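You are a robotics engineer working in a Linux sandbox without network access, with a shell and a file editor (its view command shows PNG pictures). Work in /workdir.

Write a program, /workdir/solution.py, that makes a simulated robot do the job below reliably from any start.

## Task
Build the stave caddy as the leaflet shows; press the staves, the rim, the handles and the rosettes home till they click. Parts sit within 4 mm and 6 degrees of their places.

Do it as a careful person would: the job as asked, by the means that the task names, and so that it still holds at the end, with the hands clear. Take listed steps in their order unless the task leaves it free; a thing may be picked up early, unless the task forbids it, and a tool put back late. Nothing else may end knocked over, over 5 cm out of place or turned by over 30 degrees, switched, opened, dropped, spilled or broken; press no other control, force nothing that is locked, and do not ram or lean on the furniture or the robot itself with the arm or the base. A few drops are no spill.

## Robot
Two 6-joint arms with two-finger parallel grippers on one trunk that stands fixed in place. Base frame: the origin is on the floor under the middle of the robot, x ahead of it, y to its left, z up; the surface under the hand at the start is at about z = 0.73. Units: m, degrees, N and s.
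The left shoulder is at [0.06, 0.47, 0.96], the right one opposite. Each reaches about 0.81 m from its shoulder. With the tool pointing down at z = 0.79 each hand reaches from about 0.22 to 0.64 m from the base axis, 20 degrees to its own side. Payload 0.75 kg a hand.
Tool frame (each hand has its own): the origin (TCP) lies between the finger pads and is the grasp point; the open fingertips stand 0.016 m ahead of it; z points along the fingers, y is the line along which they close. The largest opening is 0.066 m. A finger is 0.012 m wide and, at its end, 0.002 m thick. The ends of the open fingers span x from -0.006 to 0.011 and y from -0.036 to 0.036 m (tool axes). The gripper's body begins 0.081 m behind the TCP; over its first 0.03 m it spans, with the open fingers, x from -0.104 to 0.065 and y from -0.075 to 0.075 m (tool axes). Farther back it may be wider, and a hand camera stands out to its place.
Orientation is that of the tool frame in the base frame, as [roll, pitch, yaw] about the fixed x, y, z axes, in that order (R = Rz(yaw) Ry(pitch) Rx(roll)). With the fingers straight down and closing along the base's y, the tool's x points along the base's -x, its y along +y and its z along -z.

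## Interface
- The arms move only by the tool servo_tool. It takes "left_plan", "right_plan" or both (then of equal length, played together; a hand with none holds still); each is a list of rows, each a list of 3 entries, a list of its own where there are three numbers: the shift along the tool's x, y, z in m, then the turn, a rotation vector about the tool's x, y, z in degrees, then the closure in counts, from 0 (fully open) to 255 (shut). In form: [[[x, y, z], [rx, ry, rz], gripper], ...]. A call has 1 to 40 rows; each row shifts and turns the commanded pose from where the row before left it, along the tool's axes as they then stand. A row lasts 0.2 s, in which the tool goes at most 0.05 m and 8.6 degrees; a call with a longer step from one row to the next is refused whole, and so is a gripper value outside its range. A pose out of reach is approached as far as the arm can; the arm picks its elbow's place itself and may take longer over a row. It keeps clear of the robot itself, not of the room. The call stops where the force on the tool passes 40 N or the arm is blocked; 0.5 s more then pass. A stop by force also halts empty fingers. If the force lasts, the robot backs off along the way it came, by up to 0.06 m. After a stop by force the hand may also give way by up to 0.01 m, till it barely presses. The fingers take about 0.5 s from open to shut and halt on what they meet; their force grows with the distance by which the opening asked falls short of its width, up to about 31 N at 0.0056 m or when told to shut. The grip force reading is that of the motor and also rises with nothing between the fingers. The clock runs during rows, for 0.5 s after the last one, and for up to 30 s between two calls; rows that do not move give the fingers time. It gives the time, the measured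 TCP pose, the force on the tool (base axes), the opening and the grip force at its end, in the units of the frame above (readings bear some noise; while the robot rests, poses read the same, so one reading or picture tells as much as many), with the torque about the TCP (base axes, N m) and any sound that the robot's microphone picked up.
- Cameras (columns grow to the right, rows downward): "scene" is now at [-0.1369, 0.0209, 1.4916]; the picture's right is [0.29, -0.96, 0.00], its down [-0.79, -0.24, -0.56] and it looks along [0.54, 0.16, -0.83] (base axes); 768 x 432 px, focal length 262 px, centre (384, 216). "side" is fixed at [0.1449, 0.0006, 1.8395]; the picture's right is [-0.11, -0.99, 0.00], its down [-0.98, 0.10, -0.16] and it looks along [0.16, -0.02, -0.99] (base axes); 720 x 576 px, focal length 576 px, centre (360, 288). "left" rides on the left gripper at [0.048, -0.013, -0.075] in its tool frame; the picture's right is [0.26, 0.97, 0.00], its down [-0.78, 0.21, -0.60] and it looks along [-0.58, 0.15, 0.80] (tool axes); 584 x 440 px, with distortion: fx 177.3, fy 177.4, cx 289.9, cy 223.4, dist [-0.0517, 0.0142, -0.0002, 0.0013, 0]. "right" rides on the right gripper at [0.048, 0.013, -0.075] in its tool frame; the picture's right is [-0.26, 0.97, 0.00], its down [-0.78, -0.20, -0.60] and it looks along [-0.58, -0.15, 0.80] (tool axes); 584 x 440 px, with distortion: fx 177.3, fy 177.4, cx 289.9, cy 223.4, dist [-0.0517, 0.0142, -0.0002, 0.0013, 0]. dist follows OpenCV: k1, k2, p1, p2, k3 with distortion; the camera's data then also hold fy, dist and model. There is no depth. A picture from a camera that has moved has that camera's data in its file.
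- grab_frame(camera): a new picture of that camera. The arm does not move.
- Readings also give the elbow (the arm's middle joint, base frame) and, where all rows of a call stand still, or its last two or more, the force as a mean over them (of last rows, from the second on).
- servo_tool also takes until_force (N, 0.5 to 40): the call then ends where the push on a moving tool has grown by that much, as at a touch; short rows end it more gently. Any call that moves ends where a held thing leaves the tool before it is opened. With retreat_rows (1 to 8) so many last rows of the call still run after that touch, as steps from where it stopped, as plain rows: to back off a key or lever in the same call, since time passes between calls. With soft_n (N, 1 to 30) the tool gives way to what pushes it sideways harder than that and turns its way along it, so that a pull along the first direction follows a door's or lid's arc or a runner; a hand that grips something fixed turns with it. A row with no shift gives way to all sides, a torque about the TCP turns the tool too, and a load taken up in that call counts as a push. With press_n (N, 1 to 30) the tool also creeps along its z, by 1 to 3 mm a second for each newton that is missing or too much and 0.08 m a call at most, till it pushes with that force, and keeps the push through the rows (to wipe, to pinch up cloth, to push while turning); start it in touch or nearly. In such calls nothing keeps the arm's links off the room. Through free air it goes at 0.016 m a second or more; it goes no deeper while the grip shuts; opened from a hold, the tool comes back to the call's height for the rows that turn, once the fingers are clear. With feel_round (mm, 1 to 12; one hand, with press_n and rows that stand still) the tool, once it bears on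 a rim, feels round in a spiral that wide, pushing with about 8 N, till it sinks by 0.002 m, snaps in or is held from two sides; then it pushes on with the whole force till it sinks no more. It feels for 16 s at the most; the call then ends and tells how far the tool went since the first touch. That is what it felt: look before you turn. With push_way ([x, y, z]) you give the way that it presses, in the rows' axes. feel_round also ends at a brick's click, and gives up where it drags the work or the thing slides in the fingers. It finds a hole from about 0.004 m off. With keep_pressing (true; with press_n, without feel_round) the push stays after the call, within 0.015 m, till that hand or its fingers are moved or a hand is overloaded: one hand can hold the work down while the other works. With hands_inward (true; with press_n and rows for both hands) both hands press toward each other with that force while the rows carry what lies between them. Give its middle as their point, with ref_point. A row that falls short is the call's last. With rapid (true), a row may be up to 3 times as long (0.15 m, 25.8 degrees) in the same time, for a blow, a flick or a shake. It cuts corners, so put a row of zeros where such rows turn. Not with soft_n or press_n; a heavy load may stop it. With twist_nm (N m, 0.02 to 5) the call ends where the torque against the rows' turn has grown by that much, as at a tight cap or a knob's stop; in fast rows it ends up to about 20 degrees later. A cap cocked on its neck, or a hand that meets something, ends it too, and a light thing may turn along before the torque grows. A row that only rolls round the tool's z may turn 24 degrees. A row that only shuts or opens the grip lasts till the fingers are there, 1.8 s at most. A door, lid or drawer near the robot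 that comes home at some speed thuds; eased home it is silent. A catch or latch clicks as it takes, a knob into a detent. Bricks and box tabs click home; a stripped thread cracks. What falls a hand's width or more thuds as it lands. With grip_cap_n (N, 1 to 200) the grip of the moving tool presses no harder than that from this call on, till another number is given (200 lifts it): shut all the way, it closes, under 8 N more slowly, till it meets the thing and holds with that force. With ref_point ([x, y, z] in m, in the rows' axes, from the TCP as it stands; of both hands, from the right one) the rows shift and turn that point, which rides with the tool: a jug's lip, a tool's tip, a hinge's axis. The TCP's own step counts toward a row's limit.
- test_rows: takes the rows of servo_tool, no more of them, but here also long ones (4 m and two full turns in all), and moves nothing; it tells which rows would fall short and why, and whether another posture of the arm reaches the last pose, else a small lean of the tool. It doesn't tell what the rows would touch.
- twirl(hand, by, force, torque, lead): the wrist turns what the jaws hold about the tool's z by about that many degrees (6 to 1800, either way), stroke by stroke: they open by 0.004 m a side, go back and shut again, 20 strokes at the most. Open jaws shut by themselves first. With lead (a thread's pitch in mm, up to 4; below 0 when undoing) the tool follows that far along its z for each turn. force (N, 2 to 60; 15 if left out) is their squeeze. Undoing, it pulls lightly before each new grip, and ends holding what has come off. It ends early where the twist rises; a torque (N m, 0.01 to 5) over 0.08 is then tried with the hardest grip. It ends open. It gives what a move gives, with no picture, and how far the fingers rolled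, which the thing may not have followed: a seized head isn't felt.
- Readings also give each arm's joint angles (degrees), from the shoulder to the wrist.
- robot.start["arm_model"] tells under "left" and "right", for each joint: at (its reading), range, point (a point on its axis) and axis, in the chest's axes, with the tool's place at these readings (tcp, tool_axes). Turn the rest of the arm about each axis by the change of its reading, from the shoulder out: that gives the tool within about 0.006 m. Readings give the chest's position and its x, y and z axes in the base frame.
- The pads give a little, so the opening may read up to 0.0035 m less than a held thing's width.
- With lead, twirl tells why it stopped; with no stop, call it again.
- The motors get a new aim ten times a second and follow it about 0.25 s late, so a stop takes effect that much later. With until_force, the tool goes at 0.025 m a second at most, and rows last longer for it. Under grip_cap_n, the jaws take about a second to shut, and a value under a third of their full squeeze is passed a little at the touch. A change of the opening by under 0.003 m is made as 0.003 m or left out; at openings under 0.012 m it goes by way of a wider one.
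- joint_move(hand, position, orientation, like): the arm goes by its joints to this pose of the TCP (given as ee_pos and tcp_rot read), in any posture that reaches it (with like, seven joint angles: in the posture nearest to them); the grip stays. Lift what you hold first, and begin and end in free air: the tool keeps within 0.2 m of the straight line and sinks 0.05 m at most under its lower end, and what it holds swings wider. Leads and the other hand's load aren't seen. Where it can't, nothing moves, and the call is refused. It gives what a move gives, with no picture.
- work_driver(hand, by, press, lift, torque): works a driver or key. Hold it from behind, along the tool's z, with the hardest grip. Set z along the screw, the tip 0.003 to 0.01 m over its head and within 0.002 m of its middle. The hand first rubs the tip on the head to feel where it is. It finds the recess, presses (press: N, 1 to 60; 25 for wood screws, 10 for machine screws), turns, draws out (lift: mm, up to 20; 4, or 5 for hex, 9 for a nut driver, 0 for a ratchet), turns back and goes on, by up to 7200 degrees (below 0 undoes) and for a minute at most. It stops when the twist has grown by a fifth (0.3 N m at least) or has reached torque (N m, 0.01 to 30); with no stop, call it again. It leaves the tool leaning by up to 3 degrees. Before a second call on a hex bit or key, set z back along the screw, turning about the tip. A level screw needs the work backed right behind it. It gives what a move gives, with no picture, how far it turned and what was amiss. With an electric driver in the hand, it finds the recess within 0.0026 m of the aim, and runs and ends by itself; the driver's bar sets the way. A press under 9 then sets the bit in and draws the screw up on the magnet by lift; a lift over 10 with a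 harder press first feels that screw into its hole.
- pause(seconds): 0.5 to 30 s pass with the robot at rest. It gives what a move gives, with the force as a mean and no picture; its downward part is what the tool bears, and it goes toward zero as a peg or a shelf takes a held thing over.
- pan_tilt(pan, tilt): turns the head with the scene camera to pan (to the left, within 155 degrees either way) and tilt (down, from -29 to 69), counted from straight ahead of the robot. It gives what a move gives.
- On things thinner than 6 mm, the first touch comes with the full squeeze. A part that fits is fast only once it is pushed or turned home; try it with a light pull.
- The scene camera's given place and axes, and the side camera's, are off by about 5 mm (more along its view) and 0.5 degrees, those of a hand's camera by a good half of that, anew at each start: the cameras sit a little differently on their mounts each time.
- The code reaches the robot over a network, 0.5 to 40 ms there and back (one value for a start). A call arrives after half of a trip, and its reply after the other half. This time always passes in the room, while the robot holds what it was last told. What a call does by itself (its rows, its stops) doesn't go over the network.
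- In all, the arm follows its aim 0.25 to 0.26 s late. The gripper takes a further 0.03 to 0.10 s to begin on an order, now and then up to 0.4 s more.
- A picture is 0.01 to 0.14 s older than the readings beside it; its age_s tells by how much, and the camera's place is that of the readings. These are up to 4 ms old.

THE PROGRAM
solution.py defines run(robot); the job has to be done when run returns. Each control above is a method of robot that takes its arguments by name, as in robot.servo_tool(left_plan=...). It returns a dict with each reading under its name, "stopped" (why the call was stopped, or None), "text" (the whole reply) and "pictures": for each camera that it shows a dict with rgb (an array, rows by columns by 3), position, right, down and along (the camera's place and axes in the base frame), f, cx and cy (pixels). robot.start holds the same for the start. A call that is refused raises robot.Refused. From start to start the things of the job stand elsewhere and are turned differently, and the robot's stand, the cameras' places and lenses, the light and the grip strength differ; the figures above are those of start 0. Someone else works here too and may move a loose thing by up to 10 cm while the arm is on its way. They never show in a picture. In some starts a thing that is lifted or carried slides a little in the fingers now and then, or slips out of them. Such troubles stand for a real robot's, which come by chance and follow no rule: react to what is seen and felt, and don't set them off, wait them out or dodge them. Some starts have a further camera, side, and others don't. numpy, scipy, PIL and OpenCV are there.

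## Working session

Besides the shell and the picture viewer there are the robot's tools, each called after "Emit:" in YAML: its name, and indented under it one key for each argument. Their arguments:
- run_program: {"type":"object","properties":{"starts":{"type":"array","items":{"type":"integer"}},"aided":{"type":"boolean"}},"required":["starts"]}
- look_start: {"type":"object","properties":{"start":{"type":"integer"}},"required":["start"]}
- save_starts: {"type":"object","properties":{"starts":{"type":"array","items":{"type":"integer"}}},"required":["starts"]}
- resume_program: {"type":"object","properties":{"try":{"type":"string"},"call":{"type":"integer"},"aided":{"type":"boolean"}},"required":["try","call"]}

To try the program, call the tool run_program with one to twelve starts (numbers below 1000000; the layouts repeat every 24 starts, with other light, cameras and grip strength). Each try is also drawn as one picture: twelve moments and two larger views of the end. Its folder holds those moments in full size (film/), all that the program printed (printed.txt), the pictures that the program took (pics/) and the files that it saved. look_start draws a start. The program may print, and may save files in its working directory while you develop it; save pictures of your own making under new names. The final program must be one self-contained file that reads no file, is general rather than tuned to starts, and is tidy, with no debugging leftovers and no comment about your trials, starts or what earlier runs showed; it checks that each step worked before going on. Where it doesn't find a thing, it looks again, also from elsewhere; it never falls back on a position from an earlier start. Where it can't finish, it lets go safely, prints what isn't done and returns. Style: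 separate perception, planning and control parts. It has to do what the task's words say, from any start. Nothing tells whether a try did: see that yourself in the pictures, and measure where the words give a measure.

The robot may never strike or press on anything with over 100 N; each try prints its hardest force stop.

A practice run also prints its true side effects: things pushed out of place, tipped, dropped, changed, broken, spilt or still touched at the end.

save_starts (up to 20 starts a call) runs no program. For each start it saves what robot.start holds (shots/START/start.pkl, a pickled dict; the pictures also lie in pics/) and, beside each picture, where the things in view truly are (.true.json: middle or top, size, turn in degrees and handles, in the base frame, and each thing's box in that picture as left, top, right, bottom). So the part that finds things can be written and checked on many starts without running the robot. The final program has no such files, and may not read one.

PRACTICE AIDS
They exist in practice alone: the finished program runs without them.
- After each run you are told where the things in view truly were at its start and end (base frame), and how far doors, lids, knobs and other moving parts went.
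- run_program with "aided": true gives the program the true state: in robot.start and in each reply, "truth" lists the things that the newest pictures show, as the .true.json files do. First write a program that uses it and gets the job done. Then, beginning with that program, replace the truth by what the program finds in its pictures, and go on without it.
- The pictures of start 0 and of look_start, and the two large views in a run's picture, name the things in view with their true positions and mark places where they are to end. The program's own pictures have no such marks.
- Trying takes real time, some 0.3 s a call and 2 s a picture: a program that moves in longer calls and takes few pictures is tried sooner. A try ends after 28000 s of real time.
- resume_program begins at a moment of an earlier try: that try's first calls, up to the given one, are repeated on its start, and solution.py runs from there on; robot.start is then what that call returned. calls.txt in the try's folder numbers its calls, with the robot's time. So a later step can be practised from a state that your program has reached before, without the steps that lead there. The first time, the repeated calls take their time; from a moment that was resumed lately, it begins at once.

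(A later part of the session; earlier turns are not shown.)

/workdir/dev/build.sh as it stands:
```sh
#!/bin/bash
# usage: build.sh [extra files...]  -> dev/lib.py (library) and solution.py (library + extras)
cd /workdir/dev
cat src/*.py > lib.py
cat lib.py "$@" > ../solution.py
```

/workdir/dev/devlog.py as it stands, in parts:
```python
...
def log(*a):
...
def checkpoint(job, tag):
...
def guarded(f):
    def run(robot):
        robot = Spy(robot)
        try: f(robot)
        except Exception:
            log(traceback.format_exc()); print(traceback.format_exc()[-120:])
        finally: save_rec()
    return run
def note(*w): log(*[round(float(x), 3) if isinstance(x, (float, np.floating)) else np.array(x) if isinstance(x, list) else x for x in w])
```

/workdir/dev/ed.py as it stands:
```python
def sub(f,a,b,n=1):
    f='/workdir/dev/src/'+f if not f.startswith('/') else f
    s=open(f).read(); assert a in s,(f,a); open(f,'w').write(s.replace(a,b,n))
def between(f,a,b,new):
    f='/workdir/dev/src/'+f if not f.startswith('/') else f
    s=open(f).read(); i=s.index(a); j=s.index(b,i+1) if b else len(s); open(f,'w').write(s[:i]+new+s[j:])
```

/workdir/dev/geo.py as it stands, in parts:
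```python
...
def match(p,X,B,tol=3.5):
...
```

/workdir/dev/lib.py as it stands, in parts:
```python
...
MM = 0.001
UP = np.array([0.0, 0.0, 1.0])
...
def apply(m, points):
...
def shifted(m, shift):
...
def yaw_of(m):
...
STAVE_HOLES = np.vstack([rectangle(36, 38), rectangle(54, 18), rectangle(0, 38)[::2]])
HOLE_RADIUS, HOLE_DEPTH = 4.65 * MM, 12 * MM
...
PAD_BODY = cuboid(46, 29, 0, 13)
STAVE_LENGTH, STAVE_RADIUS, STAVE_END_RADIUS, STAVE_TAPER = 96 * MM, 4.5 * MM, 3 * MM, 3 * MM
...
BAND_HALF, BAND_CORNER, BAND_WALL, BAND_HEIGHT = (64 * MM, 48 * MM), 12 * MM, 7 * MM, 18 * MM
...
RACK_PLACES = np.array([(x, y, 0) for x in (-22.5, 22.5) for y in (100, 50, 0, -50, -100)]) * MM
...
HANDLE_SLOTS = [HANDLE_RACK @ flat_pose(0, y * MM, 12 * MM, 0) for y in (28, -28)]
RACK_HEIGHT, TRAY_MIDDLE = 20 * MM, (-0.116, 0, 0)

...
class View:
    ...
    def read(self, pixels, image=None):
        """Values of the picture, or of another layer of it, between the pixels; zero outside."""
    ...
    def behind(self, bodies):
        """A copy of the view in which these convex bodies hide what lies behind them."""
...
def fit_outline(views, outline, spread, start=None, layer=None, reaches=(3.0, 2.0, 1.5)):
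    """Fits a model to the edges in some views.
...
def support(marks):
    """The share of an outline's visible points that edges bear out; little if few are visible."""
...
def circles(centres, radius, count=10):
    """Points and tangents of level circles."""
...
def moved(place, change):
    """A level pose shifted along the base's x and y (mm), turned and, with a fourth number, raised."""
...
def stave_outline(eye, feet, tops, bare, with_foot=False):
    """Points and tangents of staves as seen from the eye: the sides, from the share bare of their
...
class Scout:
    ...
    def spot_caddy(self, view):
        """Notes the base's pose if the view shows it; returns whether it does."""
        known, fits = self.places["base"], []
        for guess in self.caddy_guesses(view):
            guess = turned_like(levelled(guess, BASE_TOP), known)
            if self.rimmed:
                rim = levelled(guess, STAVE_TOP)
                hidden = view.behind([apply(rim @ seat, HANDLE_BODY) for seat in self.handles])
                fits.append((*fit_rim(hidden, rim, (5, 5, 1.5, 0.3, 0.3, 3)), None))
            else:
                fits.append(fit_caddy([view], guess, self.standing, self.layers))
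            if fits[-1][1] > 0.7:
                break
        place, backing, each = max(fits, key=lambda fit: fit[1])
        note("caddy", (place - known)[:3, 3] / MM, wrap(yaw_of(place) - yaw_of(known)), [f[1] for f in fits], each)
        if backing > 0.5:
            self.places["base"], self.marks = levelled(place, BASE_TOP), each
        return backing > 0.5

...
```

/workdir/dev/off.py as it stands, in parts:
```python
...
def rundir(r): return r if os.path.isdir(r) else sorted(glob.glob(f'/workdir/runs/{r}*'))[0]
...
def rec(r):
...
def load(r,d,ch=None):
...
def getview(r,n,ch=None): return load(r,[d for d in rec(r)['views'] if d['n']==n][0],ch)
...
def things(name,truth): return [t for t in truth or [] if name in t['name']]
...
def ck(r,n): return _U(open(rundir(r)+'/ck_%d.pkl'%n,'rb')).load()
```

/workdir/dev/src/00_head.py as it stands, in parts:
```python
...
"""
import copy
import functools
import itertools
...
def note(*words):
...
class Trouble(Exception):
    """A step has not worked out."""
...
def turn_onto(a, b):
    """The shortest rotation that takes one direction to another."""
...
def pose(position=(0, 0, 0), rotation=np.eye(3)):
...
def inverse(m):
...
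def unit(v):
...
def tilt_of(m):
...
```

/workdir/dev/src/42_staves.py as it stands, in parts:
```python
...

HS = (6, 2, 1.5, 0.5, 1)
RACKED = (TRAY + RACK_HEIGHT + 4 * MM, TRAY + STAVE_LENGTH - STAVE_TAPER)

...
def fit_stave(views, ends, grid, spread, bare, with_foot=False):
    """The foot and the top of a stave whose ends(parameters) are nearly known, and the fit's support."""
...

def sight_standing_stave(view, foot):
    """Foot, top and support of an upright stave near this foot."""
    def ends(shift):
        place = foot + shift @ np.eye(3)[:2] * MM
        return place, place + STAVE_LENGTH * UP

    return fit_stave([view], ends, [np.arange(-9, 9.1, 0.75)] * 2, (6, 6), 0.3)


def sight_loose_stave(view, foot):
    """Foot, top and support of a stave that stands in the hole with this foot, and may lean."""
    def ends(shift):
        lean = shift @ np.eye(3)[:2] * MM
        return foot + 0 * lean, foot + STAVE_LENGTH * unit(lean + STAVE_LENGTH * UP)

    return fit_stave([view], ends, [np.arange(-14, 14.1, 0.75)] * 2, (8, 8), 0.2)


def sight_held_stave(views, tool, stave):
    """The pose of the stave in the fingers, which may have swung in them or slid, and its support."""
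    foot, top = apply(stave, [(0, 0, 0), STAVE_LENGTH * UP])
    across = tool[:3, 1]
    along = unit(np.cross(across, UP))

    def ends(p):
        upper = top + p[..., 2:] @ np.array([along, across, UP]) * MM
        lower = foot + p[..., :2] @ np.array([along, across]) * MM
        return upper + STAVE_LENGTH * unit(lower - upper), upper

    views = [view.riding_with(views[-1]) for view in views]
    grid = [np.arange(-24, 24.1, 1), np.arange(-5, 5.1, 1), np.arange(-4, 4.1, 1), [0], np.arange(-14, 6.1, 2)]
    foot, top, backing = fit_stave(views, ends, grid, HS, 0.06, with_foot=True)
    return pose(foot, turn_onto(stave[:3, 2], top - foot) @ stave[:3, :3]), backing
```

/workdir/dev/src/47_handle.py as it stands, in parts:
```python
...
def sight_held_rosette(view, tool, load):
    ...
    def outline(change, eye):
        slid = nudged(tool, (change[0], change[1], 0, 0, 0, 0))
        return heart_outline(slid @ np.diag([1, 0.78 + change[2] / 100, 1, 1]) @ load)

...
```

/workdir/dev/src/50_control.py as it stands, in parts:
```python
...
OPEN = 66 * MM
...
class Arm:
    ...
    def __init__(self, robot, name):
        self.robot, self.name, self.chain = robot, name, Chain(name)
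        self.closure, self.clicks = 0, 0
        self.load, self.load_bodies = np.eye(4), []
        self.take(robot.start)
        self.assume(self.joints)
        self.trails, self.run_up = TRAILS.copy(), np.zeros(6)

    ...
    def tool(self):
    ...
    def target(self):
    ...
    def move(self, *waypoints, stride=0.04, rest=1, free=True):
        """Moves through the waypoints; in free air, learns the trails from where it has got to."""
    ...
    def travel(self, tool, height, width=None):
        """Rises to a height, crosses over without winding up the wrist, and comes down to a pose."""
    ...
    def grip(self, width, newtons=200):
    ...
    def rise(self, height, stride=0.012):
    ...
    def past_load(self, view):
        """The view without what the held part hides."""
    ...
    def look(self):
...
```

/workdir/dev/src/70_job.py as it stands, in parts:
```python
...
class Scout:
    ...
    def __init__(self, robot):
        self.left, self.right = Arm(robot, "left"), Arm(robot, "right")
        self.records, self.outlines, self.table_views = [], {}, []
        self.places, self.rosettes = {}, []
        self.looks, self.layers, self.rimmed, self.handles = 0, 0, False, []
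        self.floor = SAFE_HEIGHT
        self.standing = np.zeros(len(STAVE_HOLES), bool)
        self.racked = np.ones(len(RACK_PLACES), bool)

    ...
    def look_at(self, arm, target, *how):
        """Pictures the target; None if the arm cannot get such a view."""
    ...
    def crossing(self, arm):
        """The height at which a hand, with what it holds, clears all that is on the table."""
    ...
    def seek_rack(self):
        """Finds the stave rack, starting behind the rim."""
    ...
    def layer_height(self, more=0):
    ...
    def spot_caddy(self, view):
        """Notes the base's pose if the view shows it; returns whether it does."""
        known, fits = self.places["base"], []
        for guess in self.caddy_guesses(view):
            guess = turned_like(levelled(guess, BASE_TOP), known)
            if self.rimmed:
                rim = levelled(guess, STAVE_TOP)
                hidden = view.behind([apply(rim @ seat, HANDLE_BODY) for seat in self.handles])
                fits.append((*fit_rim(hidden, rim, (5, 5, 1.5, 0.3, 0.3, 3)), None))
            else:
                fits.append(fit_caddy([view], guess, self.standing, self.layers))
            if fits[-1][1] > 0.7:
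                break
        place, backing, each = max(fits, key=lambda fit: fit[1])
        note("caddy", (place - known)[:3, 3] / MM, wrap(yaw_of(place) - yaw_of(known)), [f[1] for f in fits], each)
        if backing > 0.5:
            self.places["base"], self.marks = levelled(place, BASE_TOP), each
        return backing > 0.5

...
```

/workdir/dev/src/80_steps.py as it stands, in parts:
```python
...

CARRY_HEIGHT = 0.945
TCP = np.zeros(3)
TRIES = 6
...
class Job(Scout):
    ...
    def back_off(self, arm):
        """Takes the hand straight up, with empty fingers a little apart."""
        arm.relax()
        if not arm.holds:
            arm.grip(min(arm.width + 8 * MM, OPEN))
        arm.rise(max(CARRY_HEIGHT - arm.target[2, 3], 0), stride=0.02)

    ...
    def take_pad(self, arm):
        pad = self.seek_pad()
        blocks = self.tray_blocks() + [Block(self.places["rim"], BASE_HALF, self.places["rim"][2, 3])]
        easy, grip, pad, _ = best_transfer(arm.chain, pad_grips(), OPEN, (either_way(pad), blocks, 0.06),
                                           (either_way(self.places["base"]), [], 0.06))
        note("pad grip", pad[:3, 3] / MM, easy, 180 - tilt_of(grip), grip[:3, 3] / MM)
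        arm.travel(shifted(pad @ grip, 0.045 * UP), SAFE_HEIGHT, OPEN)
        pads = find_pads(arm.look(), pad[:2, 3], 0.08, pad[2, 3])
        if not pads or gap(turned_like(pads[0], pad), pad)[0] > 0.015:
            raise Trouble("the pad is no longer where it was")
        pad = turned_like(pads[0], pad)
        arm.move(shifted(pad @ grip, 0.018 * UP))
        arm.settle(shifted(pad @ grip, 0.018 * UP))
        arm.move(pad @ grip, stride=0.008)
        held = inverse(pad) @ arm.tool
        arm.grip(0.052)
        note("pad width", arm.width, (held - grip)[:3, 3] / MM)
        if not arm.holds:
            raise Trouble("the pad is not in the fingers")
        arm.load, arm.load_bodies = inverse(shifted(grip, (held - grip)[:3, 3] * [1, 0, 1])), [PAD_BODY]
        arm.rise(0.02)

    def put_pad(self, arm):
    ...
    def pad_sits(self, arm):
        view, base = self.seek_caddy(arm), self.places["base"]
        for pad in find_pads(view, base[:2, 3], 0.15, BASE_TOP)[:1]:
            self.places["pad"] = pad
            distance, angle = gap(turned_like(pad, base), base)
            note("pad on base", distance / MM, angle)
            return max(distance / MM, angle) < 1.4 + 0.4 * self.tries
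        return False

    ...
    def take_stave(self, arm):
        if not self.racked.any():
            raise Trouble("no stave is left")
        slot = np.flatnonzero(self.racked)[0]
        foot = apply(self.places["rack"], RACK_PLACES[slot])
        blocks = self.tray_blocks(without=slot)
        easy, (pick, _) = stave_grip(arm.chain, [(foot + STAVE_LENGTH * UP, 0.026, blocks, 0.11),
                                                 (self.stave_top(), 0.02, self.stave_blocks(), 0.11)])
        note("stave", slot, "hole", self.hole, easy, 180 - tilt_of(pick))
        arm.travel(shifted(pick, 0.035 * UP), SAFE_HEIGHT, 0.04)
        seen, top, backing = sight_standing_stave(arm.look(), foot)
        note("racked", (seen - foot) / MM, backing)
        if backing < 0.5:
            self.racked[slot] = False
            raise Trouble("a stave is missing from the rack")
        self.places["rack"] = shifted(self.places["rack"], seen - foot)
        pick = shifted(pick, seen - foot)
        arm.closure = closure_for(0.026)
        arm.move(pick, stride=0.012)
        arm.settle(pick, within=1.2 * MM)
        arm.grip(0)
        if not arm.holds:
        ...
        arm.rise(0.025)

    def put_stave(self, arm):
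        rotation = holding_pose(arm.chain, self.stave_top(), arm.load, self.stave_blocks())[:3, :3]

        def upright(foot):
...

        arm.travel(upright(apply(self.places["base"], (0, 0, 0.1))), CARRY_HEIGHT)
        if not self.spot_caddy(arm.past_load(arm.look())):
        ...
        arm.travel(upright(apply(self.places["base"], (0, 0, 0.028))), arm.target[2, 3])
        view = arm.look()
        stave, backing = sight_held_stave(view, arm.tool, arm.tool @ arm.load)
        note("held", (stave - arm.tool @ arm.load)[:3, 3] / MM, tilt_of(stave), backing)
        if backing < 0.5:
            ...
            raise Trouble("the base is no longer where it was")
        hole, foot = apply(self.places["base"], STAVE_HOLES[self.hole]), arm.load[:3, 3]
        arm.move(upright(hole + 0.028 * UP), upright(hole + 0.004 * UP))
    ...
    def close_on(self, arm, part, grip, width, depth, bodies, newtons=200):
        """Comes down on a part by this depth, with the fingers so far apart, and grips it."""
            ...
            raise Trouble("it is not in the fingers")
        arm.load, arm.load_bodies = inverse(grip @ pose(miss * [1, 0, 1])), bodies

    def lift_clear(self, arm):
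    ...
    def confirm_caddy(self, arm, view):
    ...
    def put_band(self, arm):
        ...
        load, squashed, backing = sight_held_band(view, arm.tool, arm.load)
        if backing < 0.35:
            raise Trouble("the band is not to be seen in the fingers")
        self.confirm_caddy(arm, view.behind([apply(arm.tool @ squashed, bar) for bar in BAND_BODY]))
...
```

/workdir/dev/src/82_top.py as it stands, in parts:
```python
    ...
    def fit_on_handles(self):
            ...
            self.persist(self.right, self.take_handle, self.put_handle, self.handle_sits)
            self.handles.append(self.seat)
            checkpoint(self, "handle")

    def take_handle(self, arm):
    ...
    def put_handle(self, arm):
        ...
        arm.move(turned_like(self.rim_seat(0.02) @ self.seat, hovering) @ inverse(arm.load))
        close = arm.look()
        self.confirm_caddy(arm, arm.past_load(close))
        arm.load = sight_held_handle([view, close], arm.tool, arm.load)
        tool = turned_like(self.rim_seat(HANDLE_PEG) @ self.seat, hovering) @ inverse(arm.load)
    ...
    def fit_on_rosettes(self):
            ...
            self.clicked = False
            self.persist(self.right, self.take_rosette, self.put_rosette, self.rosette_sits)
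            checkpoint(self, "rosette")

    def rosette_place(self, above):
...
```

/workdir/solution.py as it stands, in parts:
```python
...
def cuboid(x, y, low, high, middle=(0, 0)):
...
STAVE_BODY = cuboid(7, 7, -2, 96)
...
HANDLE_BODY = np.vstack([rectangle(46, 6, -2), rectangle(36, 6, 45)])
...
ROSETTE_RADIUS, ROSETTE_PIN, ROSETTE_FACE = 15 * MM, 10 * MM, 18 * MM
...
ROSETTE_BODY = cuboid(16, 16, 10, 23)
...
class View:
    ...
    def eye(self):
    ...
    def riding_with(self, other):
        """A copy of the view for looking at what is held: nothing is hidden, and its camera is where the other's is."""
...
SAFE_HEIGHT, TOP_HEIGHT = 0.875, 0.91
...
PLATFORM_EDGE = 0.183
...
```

View /workdir/v/a.png

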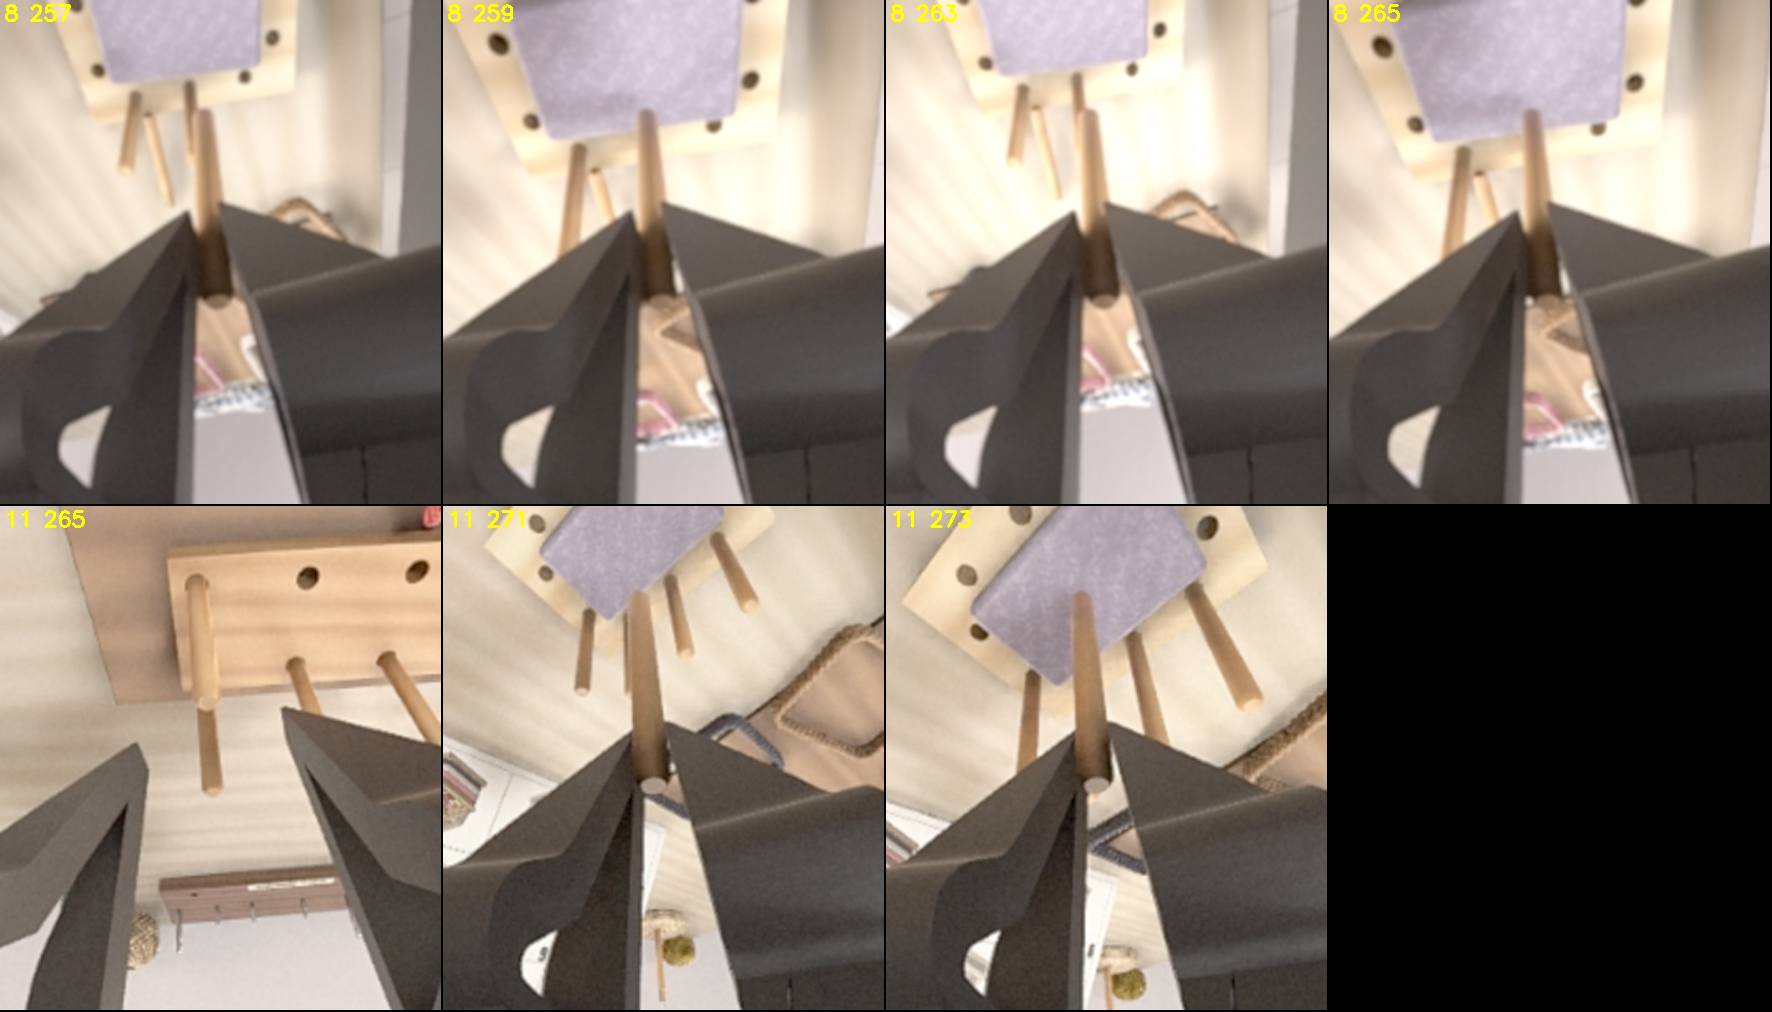

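```bash
cd /workdir/dev; python - <<'E'
from ed import *
open('src/48_caddy.py','w').write('''

def fit_board(views, place, holes, radius, depth, standing, bare):
    """The pose of a drilled board's top, from a guess, by its free holes and by the staves in the others,
    of which the share bare is hidden from below.

    Returns the pose, the fit's support, and the support for each hole or its stave.
    """
    def outline(change, eye):
        mouths = apply(moved(place, change), holes)
        staves = stave_outline(eye, mouths - depth * UP, mouths + (STAVE_LENGTH - depth) * UP, bare)
        rings = circles(mouths, radius, 22)
        return [np.where(standing[:, None, None], stave, ring.reshape(stave.shape)).reshape(-1, 3)
                for stave, ring in zip(staves, rings)]

    change, marks = fit_outline(views, outline, (10, 10, 10))
    each = marks.reshape(len(views), len(holes), -1).swapaxes(0, 1)
    return moved(place, change), support(marks), np.array([support(m) for m in each])


def fit_caddy(view, place, standing, layers):
    """fit_board for the base, with these staves standing and so many bands about them."""
    bare = max(0.3, (HOLE_DEPTH + layers * BAND_HEIGHT + 2 * MM) / STAVE_LENGTH)
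    if not standing.all():
        view = view.behind([apply(place, PAD_BODY)])
    return fit_board([view], place, STAVE_HOLES, HOLE_RADIUS, HOLE_DEPTH, standing, bare)


def fit_rack(view, place, racked):
    """fit_board for the stave rack, whose pose is that of its underside."""
    top, backing, each = fit_board([view], shifted(place, RACK_HEIGHT * UP), RACK_PLACES, RACK_HOLE_RADIUS, RACK_HEIGHT, racked, 0.3)
    return shifted(top, -RACK_HEIGHT * UP), backing, each
''')
sub('05_kit.py','RACK_HEIGHT, TRAY_MIDDLE = 20 * MM,','RACK_HEIGHT, RACK_HOLE_RADIUS, TRAY_MIDDLE = 20 * MM, 5 * MM,')
sub('70_job.py','fit_caddy([view], guess','fit_caddy(view, guess')
E
./build.sh; cat > s4.py <<'E'
from off import *
import lib,re,sys
v=getview('038',760); j=ck('037_start5',717)
for z in (14,16,18,20):
    c,m=fit_outline([v,getview('037',689),getview('037',695)],lambda c,eye: circles(apply(moved(j.places['rack'],c[:3]),RACK_PLACES)+(z+c[3])*MM*UP,(5+c[4])*MM,22),(5,5,3,5,2)); print(z+c[3],5+c[4],support(m))
for st in (5,6,7,8,11):
    r='035_start%d'%st; R=rec(r); L=open(rundir(r)+'/log.txt').read().split('\n'); V={d['n']:d for d in R['views']}
    f=sorted(glob.glob(rundir(r)+'/ck_*.pkl'),key=lambda f:int(f.split('_')[-1][:-4]))[0]; rack=ck(r,int(f.split('_')[-1][:-4])).places['rack']
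    T0=[np.array(t['centre']) for t in things('stave',R['views'][0]['truth'] )]
    for i,l in enumerate(L):
        m=re.match(r'\[(\d+)\] racked (.*)',l)
        if not m: continue
        n=int(m.group(1)); v=load(r,V[n]); slot=int(re.search(r'stave (\d+) hole',L[i-1]).group(1))
        racked=np.arange(10)>=slot
        new,b,each=fit_rack(v,rack,racked); p=apply(new,RACK_PLACES[slot])
        tt=min(things('stave',v.truth),key=lambda t:np.linalg.norm(np.array(t['centre'][:2])-p[:2]))
        print(st,n,slot,'step',(p-apply(rack,RACK_PLACES[slot]))[:2]*1000,'vs truth',(p[:2]-tt['centre'][:2])*1000,round(yaw_of(new),1),round(b,2),round(each[slot],2),'| old',m.group(2)); rack=new
E
python s4.py
```

```text
14.258984420091295 5.13127371697242 0.9897716761422236
14.255980013968106 5.129577472393637 0.9893476530270214
15.46829395976214 4.6517036265661105 0.6297189627683536
20.313514092399092 4.689614504451453 0.3864920880882238
5 111 0 step [-0.21  0.37] vs truth [4.32 1.72] -0.4 0.77 0.75 | old [-0.32  0.63  0.  ] 0.82
5 135 1 step [ 0.36 -0.3 ] vs truth [4.31 1.41] -0.4 0.71 0.81 | old [ 0.67 -0.22  0.  ] 0.88
5 177 2 step [ 0.08 -0.26] vs truth [4.01 1.16] -0.2 0.6 0.7 | old [ 0.02 -0.21  0.  ] 0.712
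5 219 3 step [0.04 0.08] vs truth [3.87 1.24] 0.1 0.51 0.74 | old [-0.19 -0.06  0.  ] 0.702
5 289 4 step [ 0.81 -0.91] vs truth [4.78 0.33] 0.9 0.38 0.37 | old [ 0.51 -0.46  0.  ] 0.605
5 315 5 step [1.13 0.38] vs truth [2.86 1.37] 0.3 0.69 0.51 | old [-1.04  1.01  0.  ] 0.837
5 338 6 step [0.13 0.06] vs truth [3.28 1.43] 0.0 0.53 0.61 | old [ 0.37 -0.06  0.  ] 0.961
5 379 7 step [-0.05 -0.14] vs truth [3.26 1.29] 0.0 0.43 0.52 | old [ 0.17 -0.27  0.  ] 0.674
5 425 8 step [0.26 0.16] vs truth [3.54 1.45] 0.3 0.4 0.62 | old [0.21 0.01 0.  ] 0.814
5 469 9 step [ 0.18 -0.66] vs truth [3.98 0.8 ] 0.8 0.38 0.71 | old [-0.01 -0.44  0.  ] 0.874
6 101 0 step [-0.05  0.37] vs truth [-0.54 -2.95] -0.7 0.6 0.49 | old [-0.09  0.62  0.  ] 0.409
6 108 1 step [ 0.15 -0.04] vs truth [-0.97 -2.99] -0.7 0.62 0.47 | old [5.82 3.2  0.  ] 0.364
6 115 2 step [ 0.54 -0.04] vs truth [-1.05 -3.03] -0.7 0.56 0.54 | old [0.35 0.52 0.  ] 0.6
6 138 3 step [-0.   -0.05] vs truth [-1.69 -3.08] -0.7 0.5 0.78 | old [-0.05 -0.17  0.  ] 0.783
6 168 4 step [ 0.34 -0.4 ] vs truth [-2.01 -3.47] -0.6 0.37 0.46 | old [-1.53 -7.47  0.  ] 0.354
6 175 5 step [-0.93  0.35] vs truth [-1.   -3.57] -0.4 0.48 0.51 | old [-0.17  0.13  0.  ] 0.771
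6 218 6 step [-0.3  0.4] vs truth [-1.62 -3.16] -0.5 0.43 0.64 | old [-0.06  0.13  0.  ] 0.733
6 242 7 step [ 0.15 -0.12] vs truth [-1.89 -3.29] -0.3 0.43 0.65 | old [ 0.15 -0.23  0.  ] 0.804
6 283 8 step [-0.1  -0.09] vs truth [-2.29 -3.37] -0.3 0.29 0.48 | old [ 0.14 -0.02  0.  ] 0.688
6 325 9 step [ 0.43 -0.61] vs truth [-2.11 -3.98] 0.4 0.32 0.64 | old [ 0.19 -0.2   0.  ] 0.797
7 94 0 step [0.26 0.16] vs truth [ 4.12 -0.96] 6.3 0.7 0.47 | old [0.22 0.11 0.  ] 0.465
7 101 1 step [-0.04 -0.06] vs truth [ 4.53 -1.72] 6.4 0.69 0.63 | old [0.   0.05 0.  ] 0.635
7 161 2 step [ 0.24 -0.14] vs truth [ 4.31 -1.56] 6.5 0.54 0.46 | old [0.52 0.17 0.  ] 0.533
7 215 3 step [-0.18  0.13] vs truth [ 3.81 -1.1 ] 6.6 0.46 0.62 | old [-0.33  0.09  0.  ] 0.641
7 262 4 step [-0.16  0.11] vs truth [ 3.39 -1.67] 6.4 0.47 0.62 | old [-0.25 -0.05  0.  ] 0.672
7 290 5 step [0.06 0.16] vs truth [ 4.76 -1.73] 6.3 0.43 0.66 | old [0.48 0.09 0.  ] 0.768
7 336 6 step [-0.32 -0.23] vs truth [ 3.95 -1.65] 6.6 0.45 0.63 | old [-0.15 -0.21  0.  ] 0.709
7 382 7 step [-0.16  0.1 ] vs truth [ 3.5  -1.22] 6.5 0.4 0.62 | old [0.06 0.05 0.  ] 0.715
7 403 8 step [-0.09  0.04] vs truth [ 3.09 -1.86] 6.8 0.37 0.6 | old [-0.07  0.01  0.  ] 0.764
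7 448 9 step [ 0.43 -0.34] vs truth [ 4.42 -1.85] 7.2 0.44 0.82 | old [-0.4  -0.11  0.  ] 0.8
8 120 0 step [0.37 0.44] vs truth [11.01  2.19] -0.7 0.55 0.61 | old [0.28 0.87 0.  ] 0.721
8 171 1 step [-0.17 -0.07] vs truth [10.26  2.12] -0.6 0.47 0.6 | old [ 0.02 -0.06  0.  ] 0.672
8 206 2 step [ 0.07 -0.25] vs truth [9.85 1.88] -0.6 0.38 0.42 | old [ 0.4  -0.24  0.  ] 0.455
8 226 3 step [ 0.59 -0.  ] vs truth [10.95  1.88] -0.3 0.33 0.58 | old [ 0.62 -0.51  0.  ] 0.601
8 251 4 step [ 0.47 -0.1 ] vs truth [11.18  1.78] -0.0 0.34 0.54 | old [-5.52 -8.11  0.  ] 0.572
11 129 0 step [0.11 1.19] vs truth [4.25 2.71] -0.1 0.63 0.65 | old [0.26 0.87 0.  ] 0.826
11 176 1 step [-0.12 -0.18] vs truth [5.05 2.53] -0.0 0.6 0.81 | old [-0.29 -0.14  0.  ] 0.946
11 203 2 step [-0.22 -0.13] vs truth [5.78 2.4 ] -0.0 0.51 0.72 | old [-0.29 -0.23  0.  ] 0.772
11 239 3 step [-0.55 -0.13] vs truth [5.21 2.27] -0.2 0.44 0.65 | old [-0.3   0.08  0.  ] 0.736
11 265 4 step [-0.21 -0.41] vs truth [5.79 1.86] -0.4 0.45 0.65 | old [ 5.76 -0.5   0.  ] 0.601
11 295 5 step [-0.31  0.83] vs truth [4.   3.34] -0.0 0.49 0.53 | old [-5.05  0.43  0.  ] 0.744
11 342 6 step [-0.53 -0.5 ] vs truth [4.44 2.84] 0.3 0.49 0.7 | old [-0.37 -0.35  0.  ] 0.793
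11 390 7 step [-0.64 -0.05] vs truth [5.08 2.79] 0.5 0.38 0.7 | old [-0.32 -0.11  0.  ] 0.883
11 421 8 step [-0.72  0.25] vs truth [5.77 3.04] 0.6 0.39 0.66 | old [-0.26  0.01  0.  ] 0.721
11 469 9 step [-0.79 -0.61] vs truth [5.5  2.43] 0.1 0.32 0.71 | old [-0.74 -0.13  0.  ] 0.69
```

```bash
cd /workdir/dev; python - <<'E'
from ed import *
sub('05_kit.py','= 20 * MM, 5 * MM,','= 14 * MM, 5.1 * MM,')
E
./build.sh; python s4.py | tail -n +5 | awk '{print}' | cut -c1-75 | awk 'NR%2==0'
```

```text
5 135 1 step [ 0.27 -0.22] vs truth [4.23 1.5 ] -0.4 0.8 0.85 | old [ 0.67 
5 219 3 step [0.12 0.15] vs truth [3.89 1.7 ] -0.3 0.86 0.72 | old [-0.19 -
5 315 5 step [-1.42 -0.13] vs truth [3.87 1.6 ] -0.4 0.83 0.88 | old [-1.04
5 379 7 step [ 0.18 -0.19] vs truth [3.89 1.47] -0.4 0.87 0.71 | old [ 0.17
5 469 9 step [ 0.08 -0.26] vs truth [3.85 1.61] -0.3 0.9 0.45 | old [-0.01 
6 108 1 step [0.06 0.01] vs truth [-1.06 -2.94] -0.7 0.66 0.43 | old [5.82 
6 138 3 step [-0.1  -0.02] vs truth [-1.88 -3.02] -0.5 0.72 0.74 | old [-0.
6 175 5 step [-0.67  0.34] vs truth [-0.69 -3.27] -0.7 0.67 0.68 | old [-0.
6 242 7 step [ 0.38 -0.01] vs truth [-1.4  -3.15] -0.7 0.78 0.69 | old [ 0.
6 325 9 step [ 0.36 -0.24] vs truth [-2.19 -3.29] -0.7 0.81 0.7 | old [ 0.1
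7 101 1 step [-0.09 -0.06] vs truth [ 4.48 -1.72] 6.4 0.7 0.63 | old [0.   
7 215 3 step [-0.25  0.3 ] vs truth [ 3.7 -0.7] 6.4 0.74 0.55 | old [-0.33 
7 290 5 step [-0.25 -0.25] vs truth [ 4.79 -1.83] 6.4 0.78 0.66 | old [0.48
7 382 7 step [0.02 0.07] vs truth [ 3.95 -1.14] 6.3 0.85 0.65 | old [0.06 0
7 448 9 step [0.1  0.05] vs truth [ 4.29 -1.3 ] 6.4 0.94 0.68 | old [-0.4  
8 171 1 step [-0.19 -0.02] vs truth [10.24  2.17] -0.6 0.57 0.64 | old [ 0.
8 226 3 step [0.67 0.14] vs truth [10.97  2.12] -0.5 0.63 0.63 | old [ 0.62
11 129 0 step [0.11 1.19] vs truth [4.25 2.71] -0.1 0.63 0.65 | old [0.26 0
11 203 2 step [-0.09 -0.29] vs truth [5.92 2.16] 0.0 0.73 0.73 | old [-0.29
11 265 4 step [-0.28 -0.47] vs truth [6.01 1.28] -0.2 0.78 0.46 | old [ 5.7
11 342 6 step [-0.1  -0.22] vs truth [5.15 3.03] -0.2 0.84 0.7 | old [-0.37
11 421 8 step [-0.09 -0.37] vs truth [6.67 2.43] -0.1 0.81 0.65 | old [-0.2
```

```bash
cd /workdir/dev; python - <<'E'
from ed import *
between('42_staves.py','def sight_standing_stave','def sight_loose_stave','')
between('42_staves.py','def sight_held_stave',None,'''def sight_held_stave(views, tool, stave):
    """The pose of the stave in the fingers, which may have swung in them or slid, and its support."""
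    foot, top = apply(stave, [(0, 0, 0), STAVE_LENGTH * UP])
    across = tool[:3, 1]
    along = unit(np.cross(across, UP))

    def ends(p):
        upper = top + p[..., 2:] @ np.array([along, across]) * MM
        lower = foot + p[..., :2] @ np.array([along, across]) * MM
        return upper + STAVE_LENGTH * unit(lower - upper), upper

    views = [view.riding_with(views[-1]) for view in views]
    grid = [np.arange(-26, 26.1, 1), np.arange(-4, 4.1, 1), np.arange(-9, 9.1, 1), [0]]
    foot, top, backing = fit_stave(views, ends, grid, (6, 1.5, 2, 0.5), 0.06, with_foot=True)
    return pose(foot, turn_onto(stave[:3, 2], top - foot) @ stave[:3, :3]), backing
''')
sub('42_staves.py','HS = (6, 2, 1.5, 0.5, 1)\n','')
between('80_steps.py','''        arm.travel(shifted(pick, 0.035 * UP), SAFE''','''    def put_stave''','''        arm.travel(shifted(pick, 0.035 * UP), self.floor, 0.04)
        rack, backing, each = fit_rack(arm.look(), self.places["rack"], self.racked)
        seen = apply(rack, RACK_PLACES[slot])
        note("racked", (seen - foot) / MM, backing, each[slot])
        if backing < 0.35:
            self.seek_rack()
            raise Trouble("the stave rack is no longer where it was")
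        self.places["rack"], self.racked[slot] = rack, False
        stave = pose(seen, pick[:3, :3] @ turn_onto(UP, pick[2, :3]))
        self.close_on(arm, stave, inverse(stave) @ shifted(pick, seen - foot), 0.026, 0.012, [STAVE_BODY])
        arm.rise(0.025)

''')
sub('80_steps.py','''        stave = pose(seen, pick[:3, :3] @ turn_onto(UP, pick[2, :3]))
        self.close_on(arm, stave, inverse(stave) @ shifted(pick, seen - foot), 0.026, 0.012, [STAVE_BODY])
''','''        self.close_on(arm, pose(seen), shifted(pick, -foot), 0.026, 0.012, [STAVE_BODY])
''')
between('80_steps.py','''        arm.travel(upright(apply(self.places["base"], (0, 0, 0.1)))''','''        hole, foot =''','''        arm.travel(upright(apply(self.places["base"], (0, 0, 0.1))), self.crossing(arm))
        view = arm.look()
        self.confirm_caddy(arm, arm.past_load(view))
        arm.travel(upright(apply(self.places["base"], (0, 0, 0.028))), arm.target[2, 3])
        close = arm.look()
        stave, backing = sight_held_stave([view, close], arm.tool, arm.tool @ arm.load)
        note("held", apply(inverse(arm.tool), stave[:3, 3]) / MM - arm.load[:3, 3] / MM, tilt_of(stave), backing)
        if backing < 0.35:
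            raise Trouble("the stave is not to be seen in the fingers")
        arm.load = inverse(arm.tool) @ stave
        self.confirm_caddy(arm, arm.past_load(close))
''')
sub('80_steps.py','''        arm.rise(max(CARRY_HEIGHT - arm.target[2, 3], 0), stride=0.02)''','''        arm.rise(max(self.crossing(arm) - arm.target[2, 3], 0), stride=0.02)''')
sub('80_steps.py','CARRY_HEIGHT = 0.945\n','')
sub('80_steps.py','return max(distance / MM, angle) < 1.4 + 0.4 * self.tries','return max(distance / MM, angle) < 2 + 0.25 * self.tries')
sub('80_steps.py','''        arm.load, arm.load_bodies = inverse(grip @ pose(miss * [1, 0, 1])), bodies
''','''        arm.load, arm.load_bodies, arm.taken_at = inverse(grip @ pose(miss * [1, 0, 1])), bodies, tool

    def put_back(self, arm):
        """Sets the load down where it was taken."""
        above = shifted(arm.taken_at, (max(PLATFORM_EDGE + 0.1 - arm.taken_at[0, 3], 0), 0, 0.04))
        arm.travel(above, self.crossing(arm))
        arm.move(shifted(arm.taken_at, 0.02 * UP), shifted(arm.taken_at, MM * UP), stride=0.008, free=False)
        arm.grip(min(arm.width + 0.016, OPEN))
        arm.rise(0.04)
''')
sub('80_steps.py','''[1, 0, 1])), [PAD_BODY]
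''','''[1, 0, 1])), [PAD_BODY]
        arm.taken_at = pad @ grip
''')
sub('80_steps.py','''        if backing < 0.35:
            raise Trouble("the band is not''','''        if backing < 0.45:
            self.put_back(arm)
            raise Trouble("the band is not''')
sub('82_top.py','''        if backing < 0.5:
            raise Trouble("the rim is not to''','''        if backing < 0.5:
            self.put_back(arm)
            raise Trouble("the rim is not to''')
sub('50_control.py','self.load, self.load_bodies = np.eye(4), []','self.load, self.load_bodies, self.taken_at = np.eye(4), [cuboid(0, 0, 0, 0)], None')
sub('70_job.py','''hidden = view.behind([apply(rim @ seat, HANDLE_BODY) for seat in self.handles])''','''hidden = view.behind([apply(rim, body) for body in self.on_rim])''')
sub('70_job.py','self.floor = SAFE_HEIGHT\n','self.floor, self.on_rim = SAFE_HEIGHT, []\n')
sub('82_top.py','''            self.handles.append(self.seat)
''','''            self.handles.append(self.seat)
            self.on_rim.append(apply(self.seat, HANDLE_BODY))
''')
sub('82_top.py','''self.rosette_sits)
''','''self.rosette_sits)
            self.on_rim.append(ROSETTE_BODY + self.hole - ROSETTE_PIN * UP)
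''')
sub('82_top.py','''        close = arm.look()
        self.confirm_caddy(arm, arm.past_load(close))
''','''        close = arm.look()
        self.spot_caddy(arm.past_load(close))
''')
sub('82_top.py','''        view = arm.look()
        self.confirm_caddy(arm, arm.past_load(view))
        arm.load, _ =''','''        view = arm.look()
        self.spot_caddy(arm.past_load(view))
        arm.load, _ =''')
sub('47_handle.py','0.78 + change[2]','0.88 + change[2]')
open('src/90_run.py','w').write('''

def run(robot):
    job = Job(robot)
    steps = [("finding the kit", job.get_ready), ("bringing the base within reach", job.centre_base), ("the pad", job.lay_pad),
             ("the staves", job.set_staves), ("the bands", job.slip_on_bands), ("the rim", job.fit_on_rim),
             ("the handles", job.fit_on_handles), ("the rosettes", job.fit_on_rosettes)]
    for done, (name, step) in enumerate(steps):
        try:
            step()
        except (Trouble, robot.Refused) as trouble:
            print("Stopped, as %s. Not done: %s." % (trouble, ", ".join(name for name, _ in steps[done:])))
            break
    else:
        print("The caddy is built.")
    job.withdraw()
''')
open('src/82_top.py','a').write('''
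    def withdraw(self):
        """Sets down what is still held and takes both hands clear."""
        for arm, step in itertools.product((self.left, self.right), (self.back_off, self.put_back, self.park)):
            if step != self.put_back or arm.holds:
                with contextlib.suppress(Trouble, arm.robot.Refused):
                    step(arm)
''')
sub('00_head.py','import copy\n','import contextlib\nimport copy\n')
E
cat > e20.py <<'E'
_sits = Job.band_sits
def band_sits(self, arm):
    r = _sits(self, arm)
    for turn, lean in ((0, 35), (40, 25)):
        self.look_at(arm, self.places["base"][:3, 3] + 0.04 * UP, 0.2, turn, lean)
    on = [t for t in things("band") if np.linalg.norm(t["centre"][:2] - self.places["base"][:2, 3]) < 0.04]
    good = len(on) == self.layers + 1 and all(t["tilt"] < 4 for t in on) and max(t["centre"][2] for t in on) < self.layer_height(1)
    log("TRUTH", r, good, [(t["centre"], t["yaw"], t["tilt"]) for t in on])
    if not good and len(on) > self.layers: checkpoint(self, "hung"); raise RuntimeError("hung")
    return good
Job.band_sits = band_sits
_back = Job.back_off
def back_off(self, arm):
    _back(self, arm); checkpoint(self, "trouble")
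Job.back_off = back_off
_lay = Job.lay_pad
def lay_pad(self): checkpoint(self, "centred"); _lay(self); checkpoint(self, "pad")
Job.lay_pad = lay_pad
_rim = Job.fit_on_rim
def fit_on_rim(self): _rim(self); checkpoint(self, "rim")
Job.fit_on_rim = fit_on_rim
TRIES = 4
run = guarded(run)
E
./build.sh devlog.py e20.py; python -c "import lib"; grep -n "CARRY_HEIGHT\|sight_standing" ../solution.py; python - <<'E'
import ast,builtins,sys
src=open('/workdir/solution.py').read(); t=ast.parse(src)
names={n.id for n in ast.walk(t) if isinstance(n,ast.Name) and isinstance(n.ctx,ast.Store)}|{n.name for n in ast.walk(t) if isinstance(n,(ast.FunctionDef,ast.ClassDef))}|{a.arg for n in ast.walk(t) if isinstance(n,ast.arguments) for a in n.args+n.kwonlyargs+[x for x in (n.vararg,n.kwarg) if x]}|{(a.asname or a.name) for n in ast.walk(t) if isinstance(n,(ast.Import,ast.ImportFrom)) for a in n.names}|set(dir(builtins))|{n.name for n in ast.walk(t) if isinstance(n,ast.ExceptHandler)}
print({n.id for n in ast.walk(t) if isinstance(n,ast.Name)}-names)
E
df -h /workdir | tail -1; du -sh /workdir/runs
```

```text
set()
/dev/vda        252G  3.0G   79G   4% /
1.4G	/workdir/runs
```

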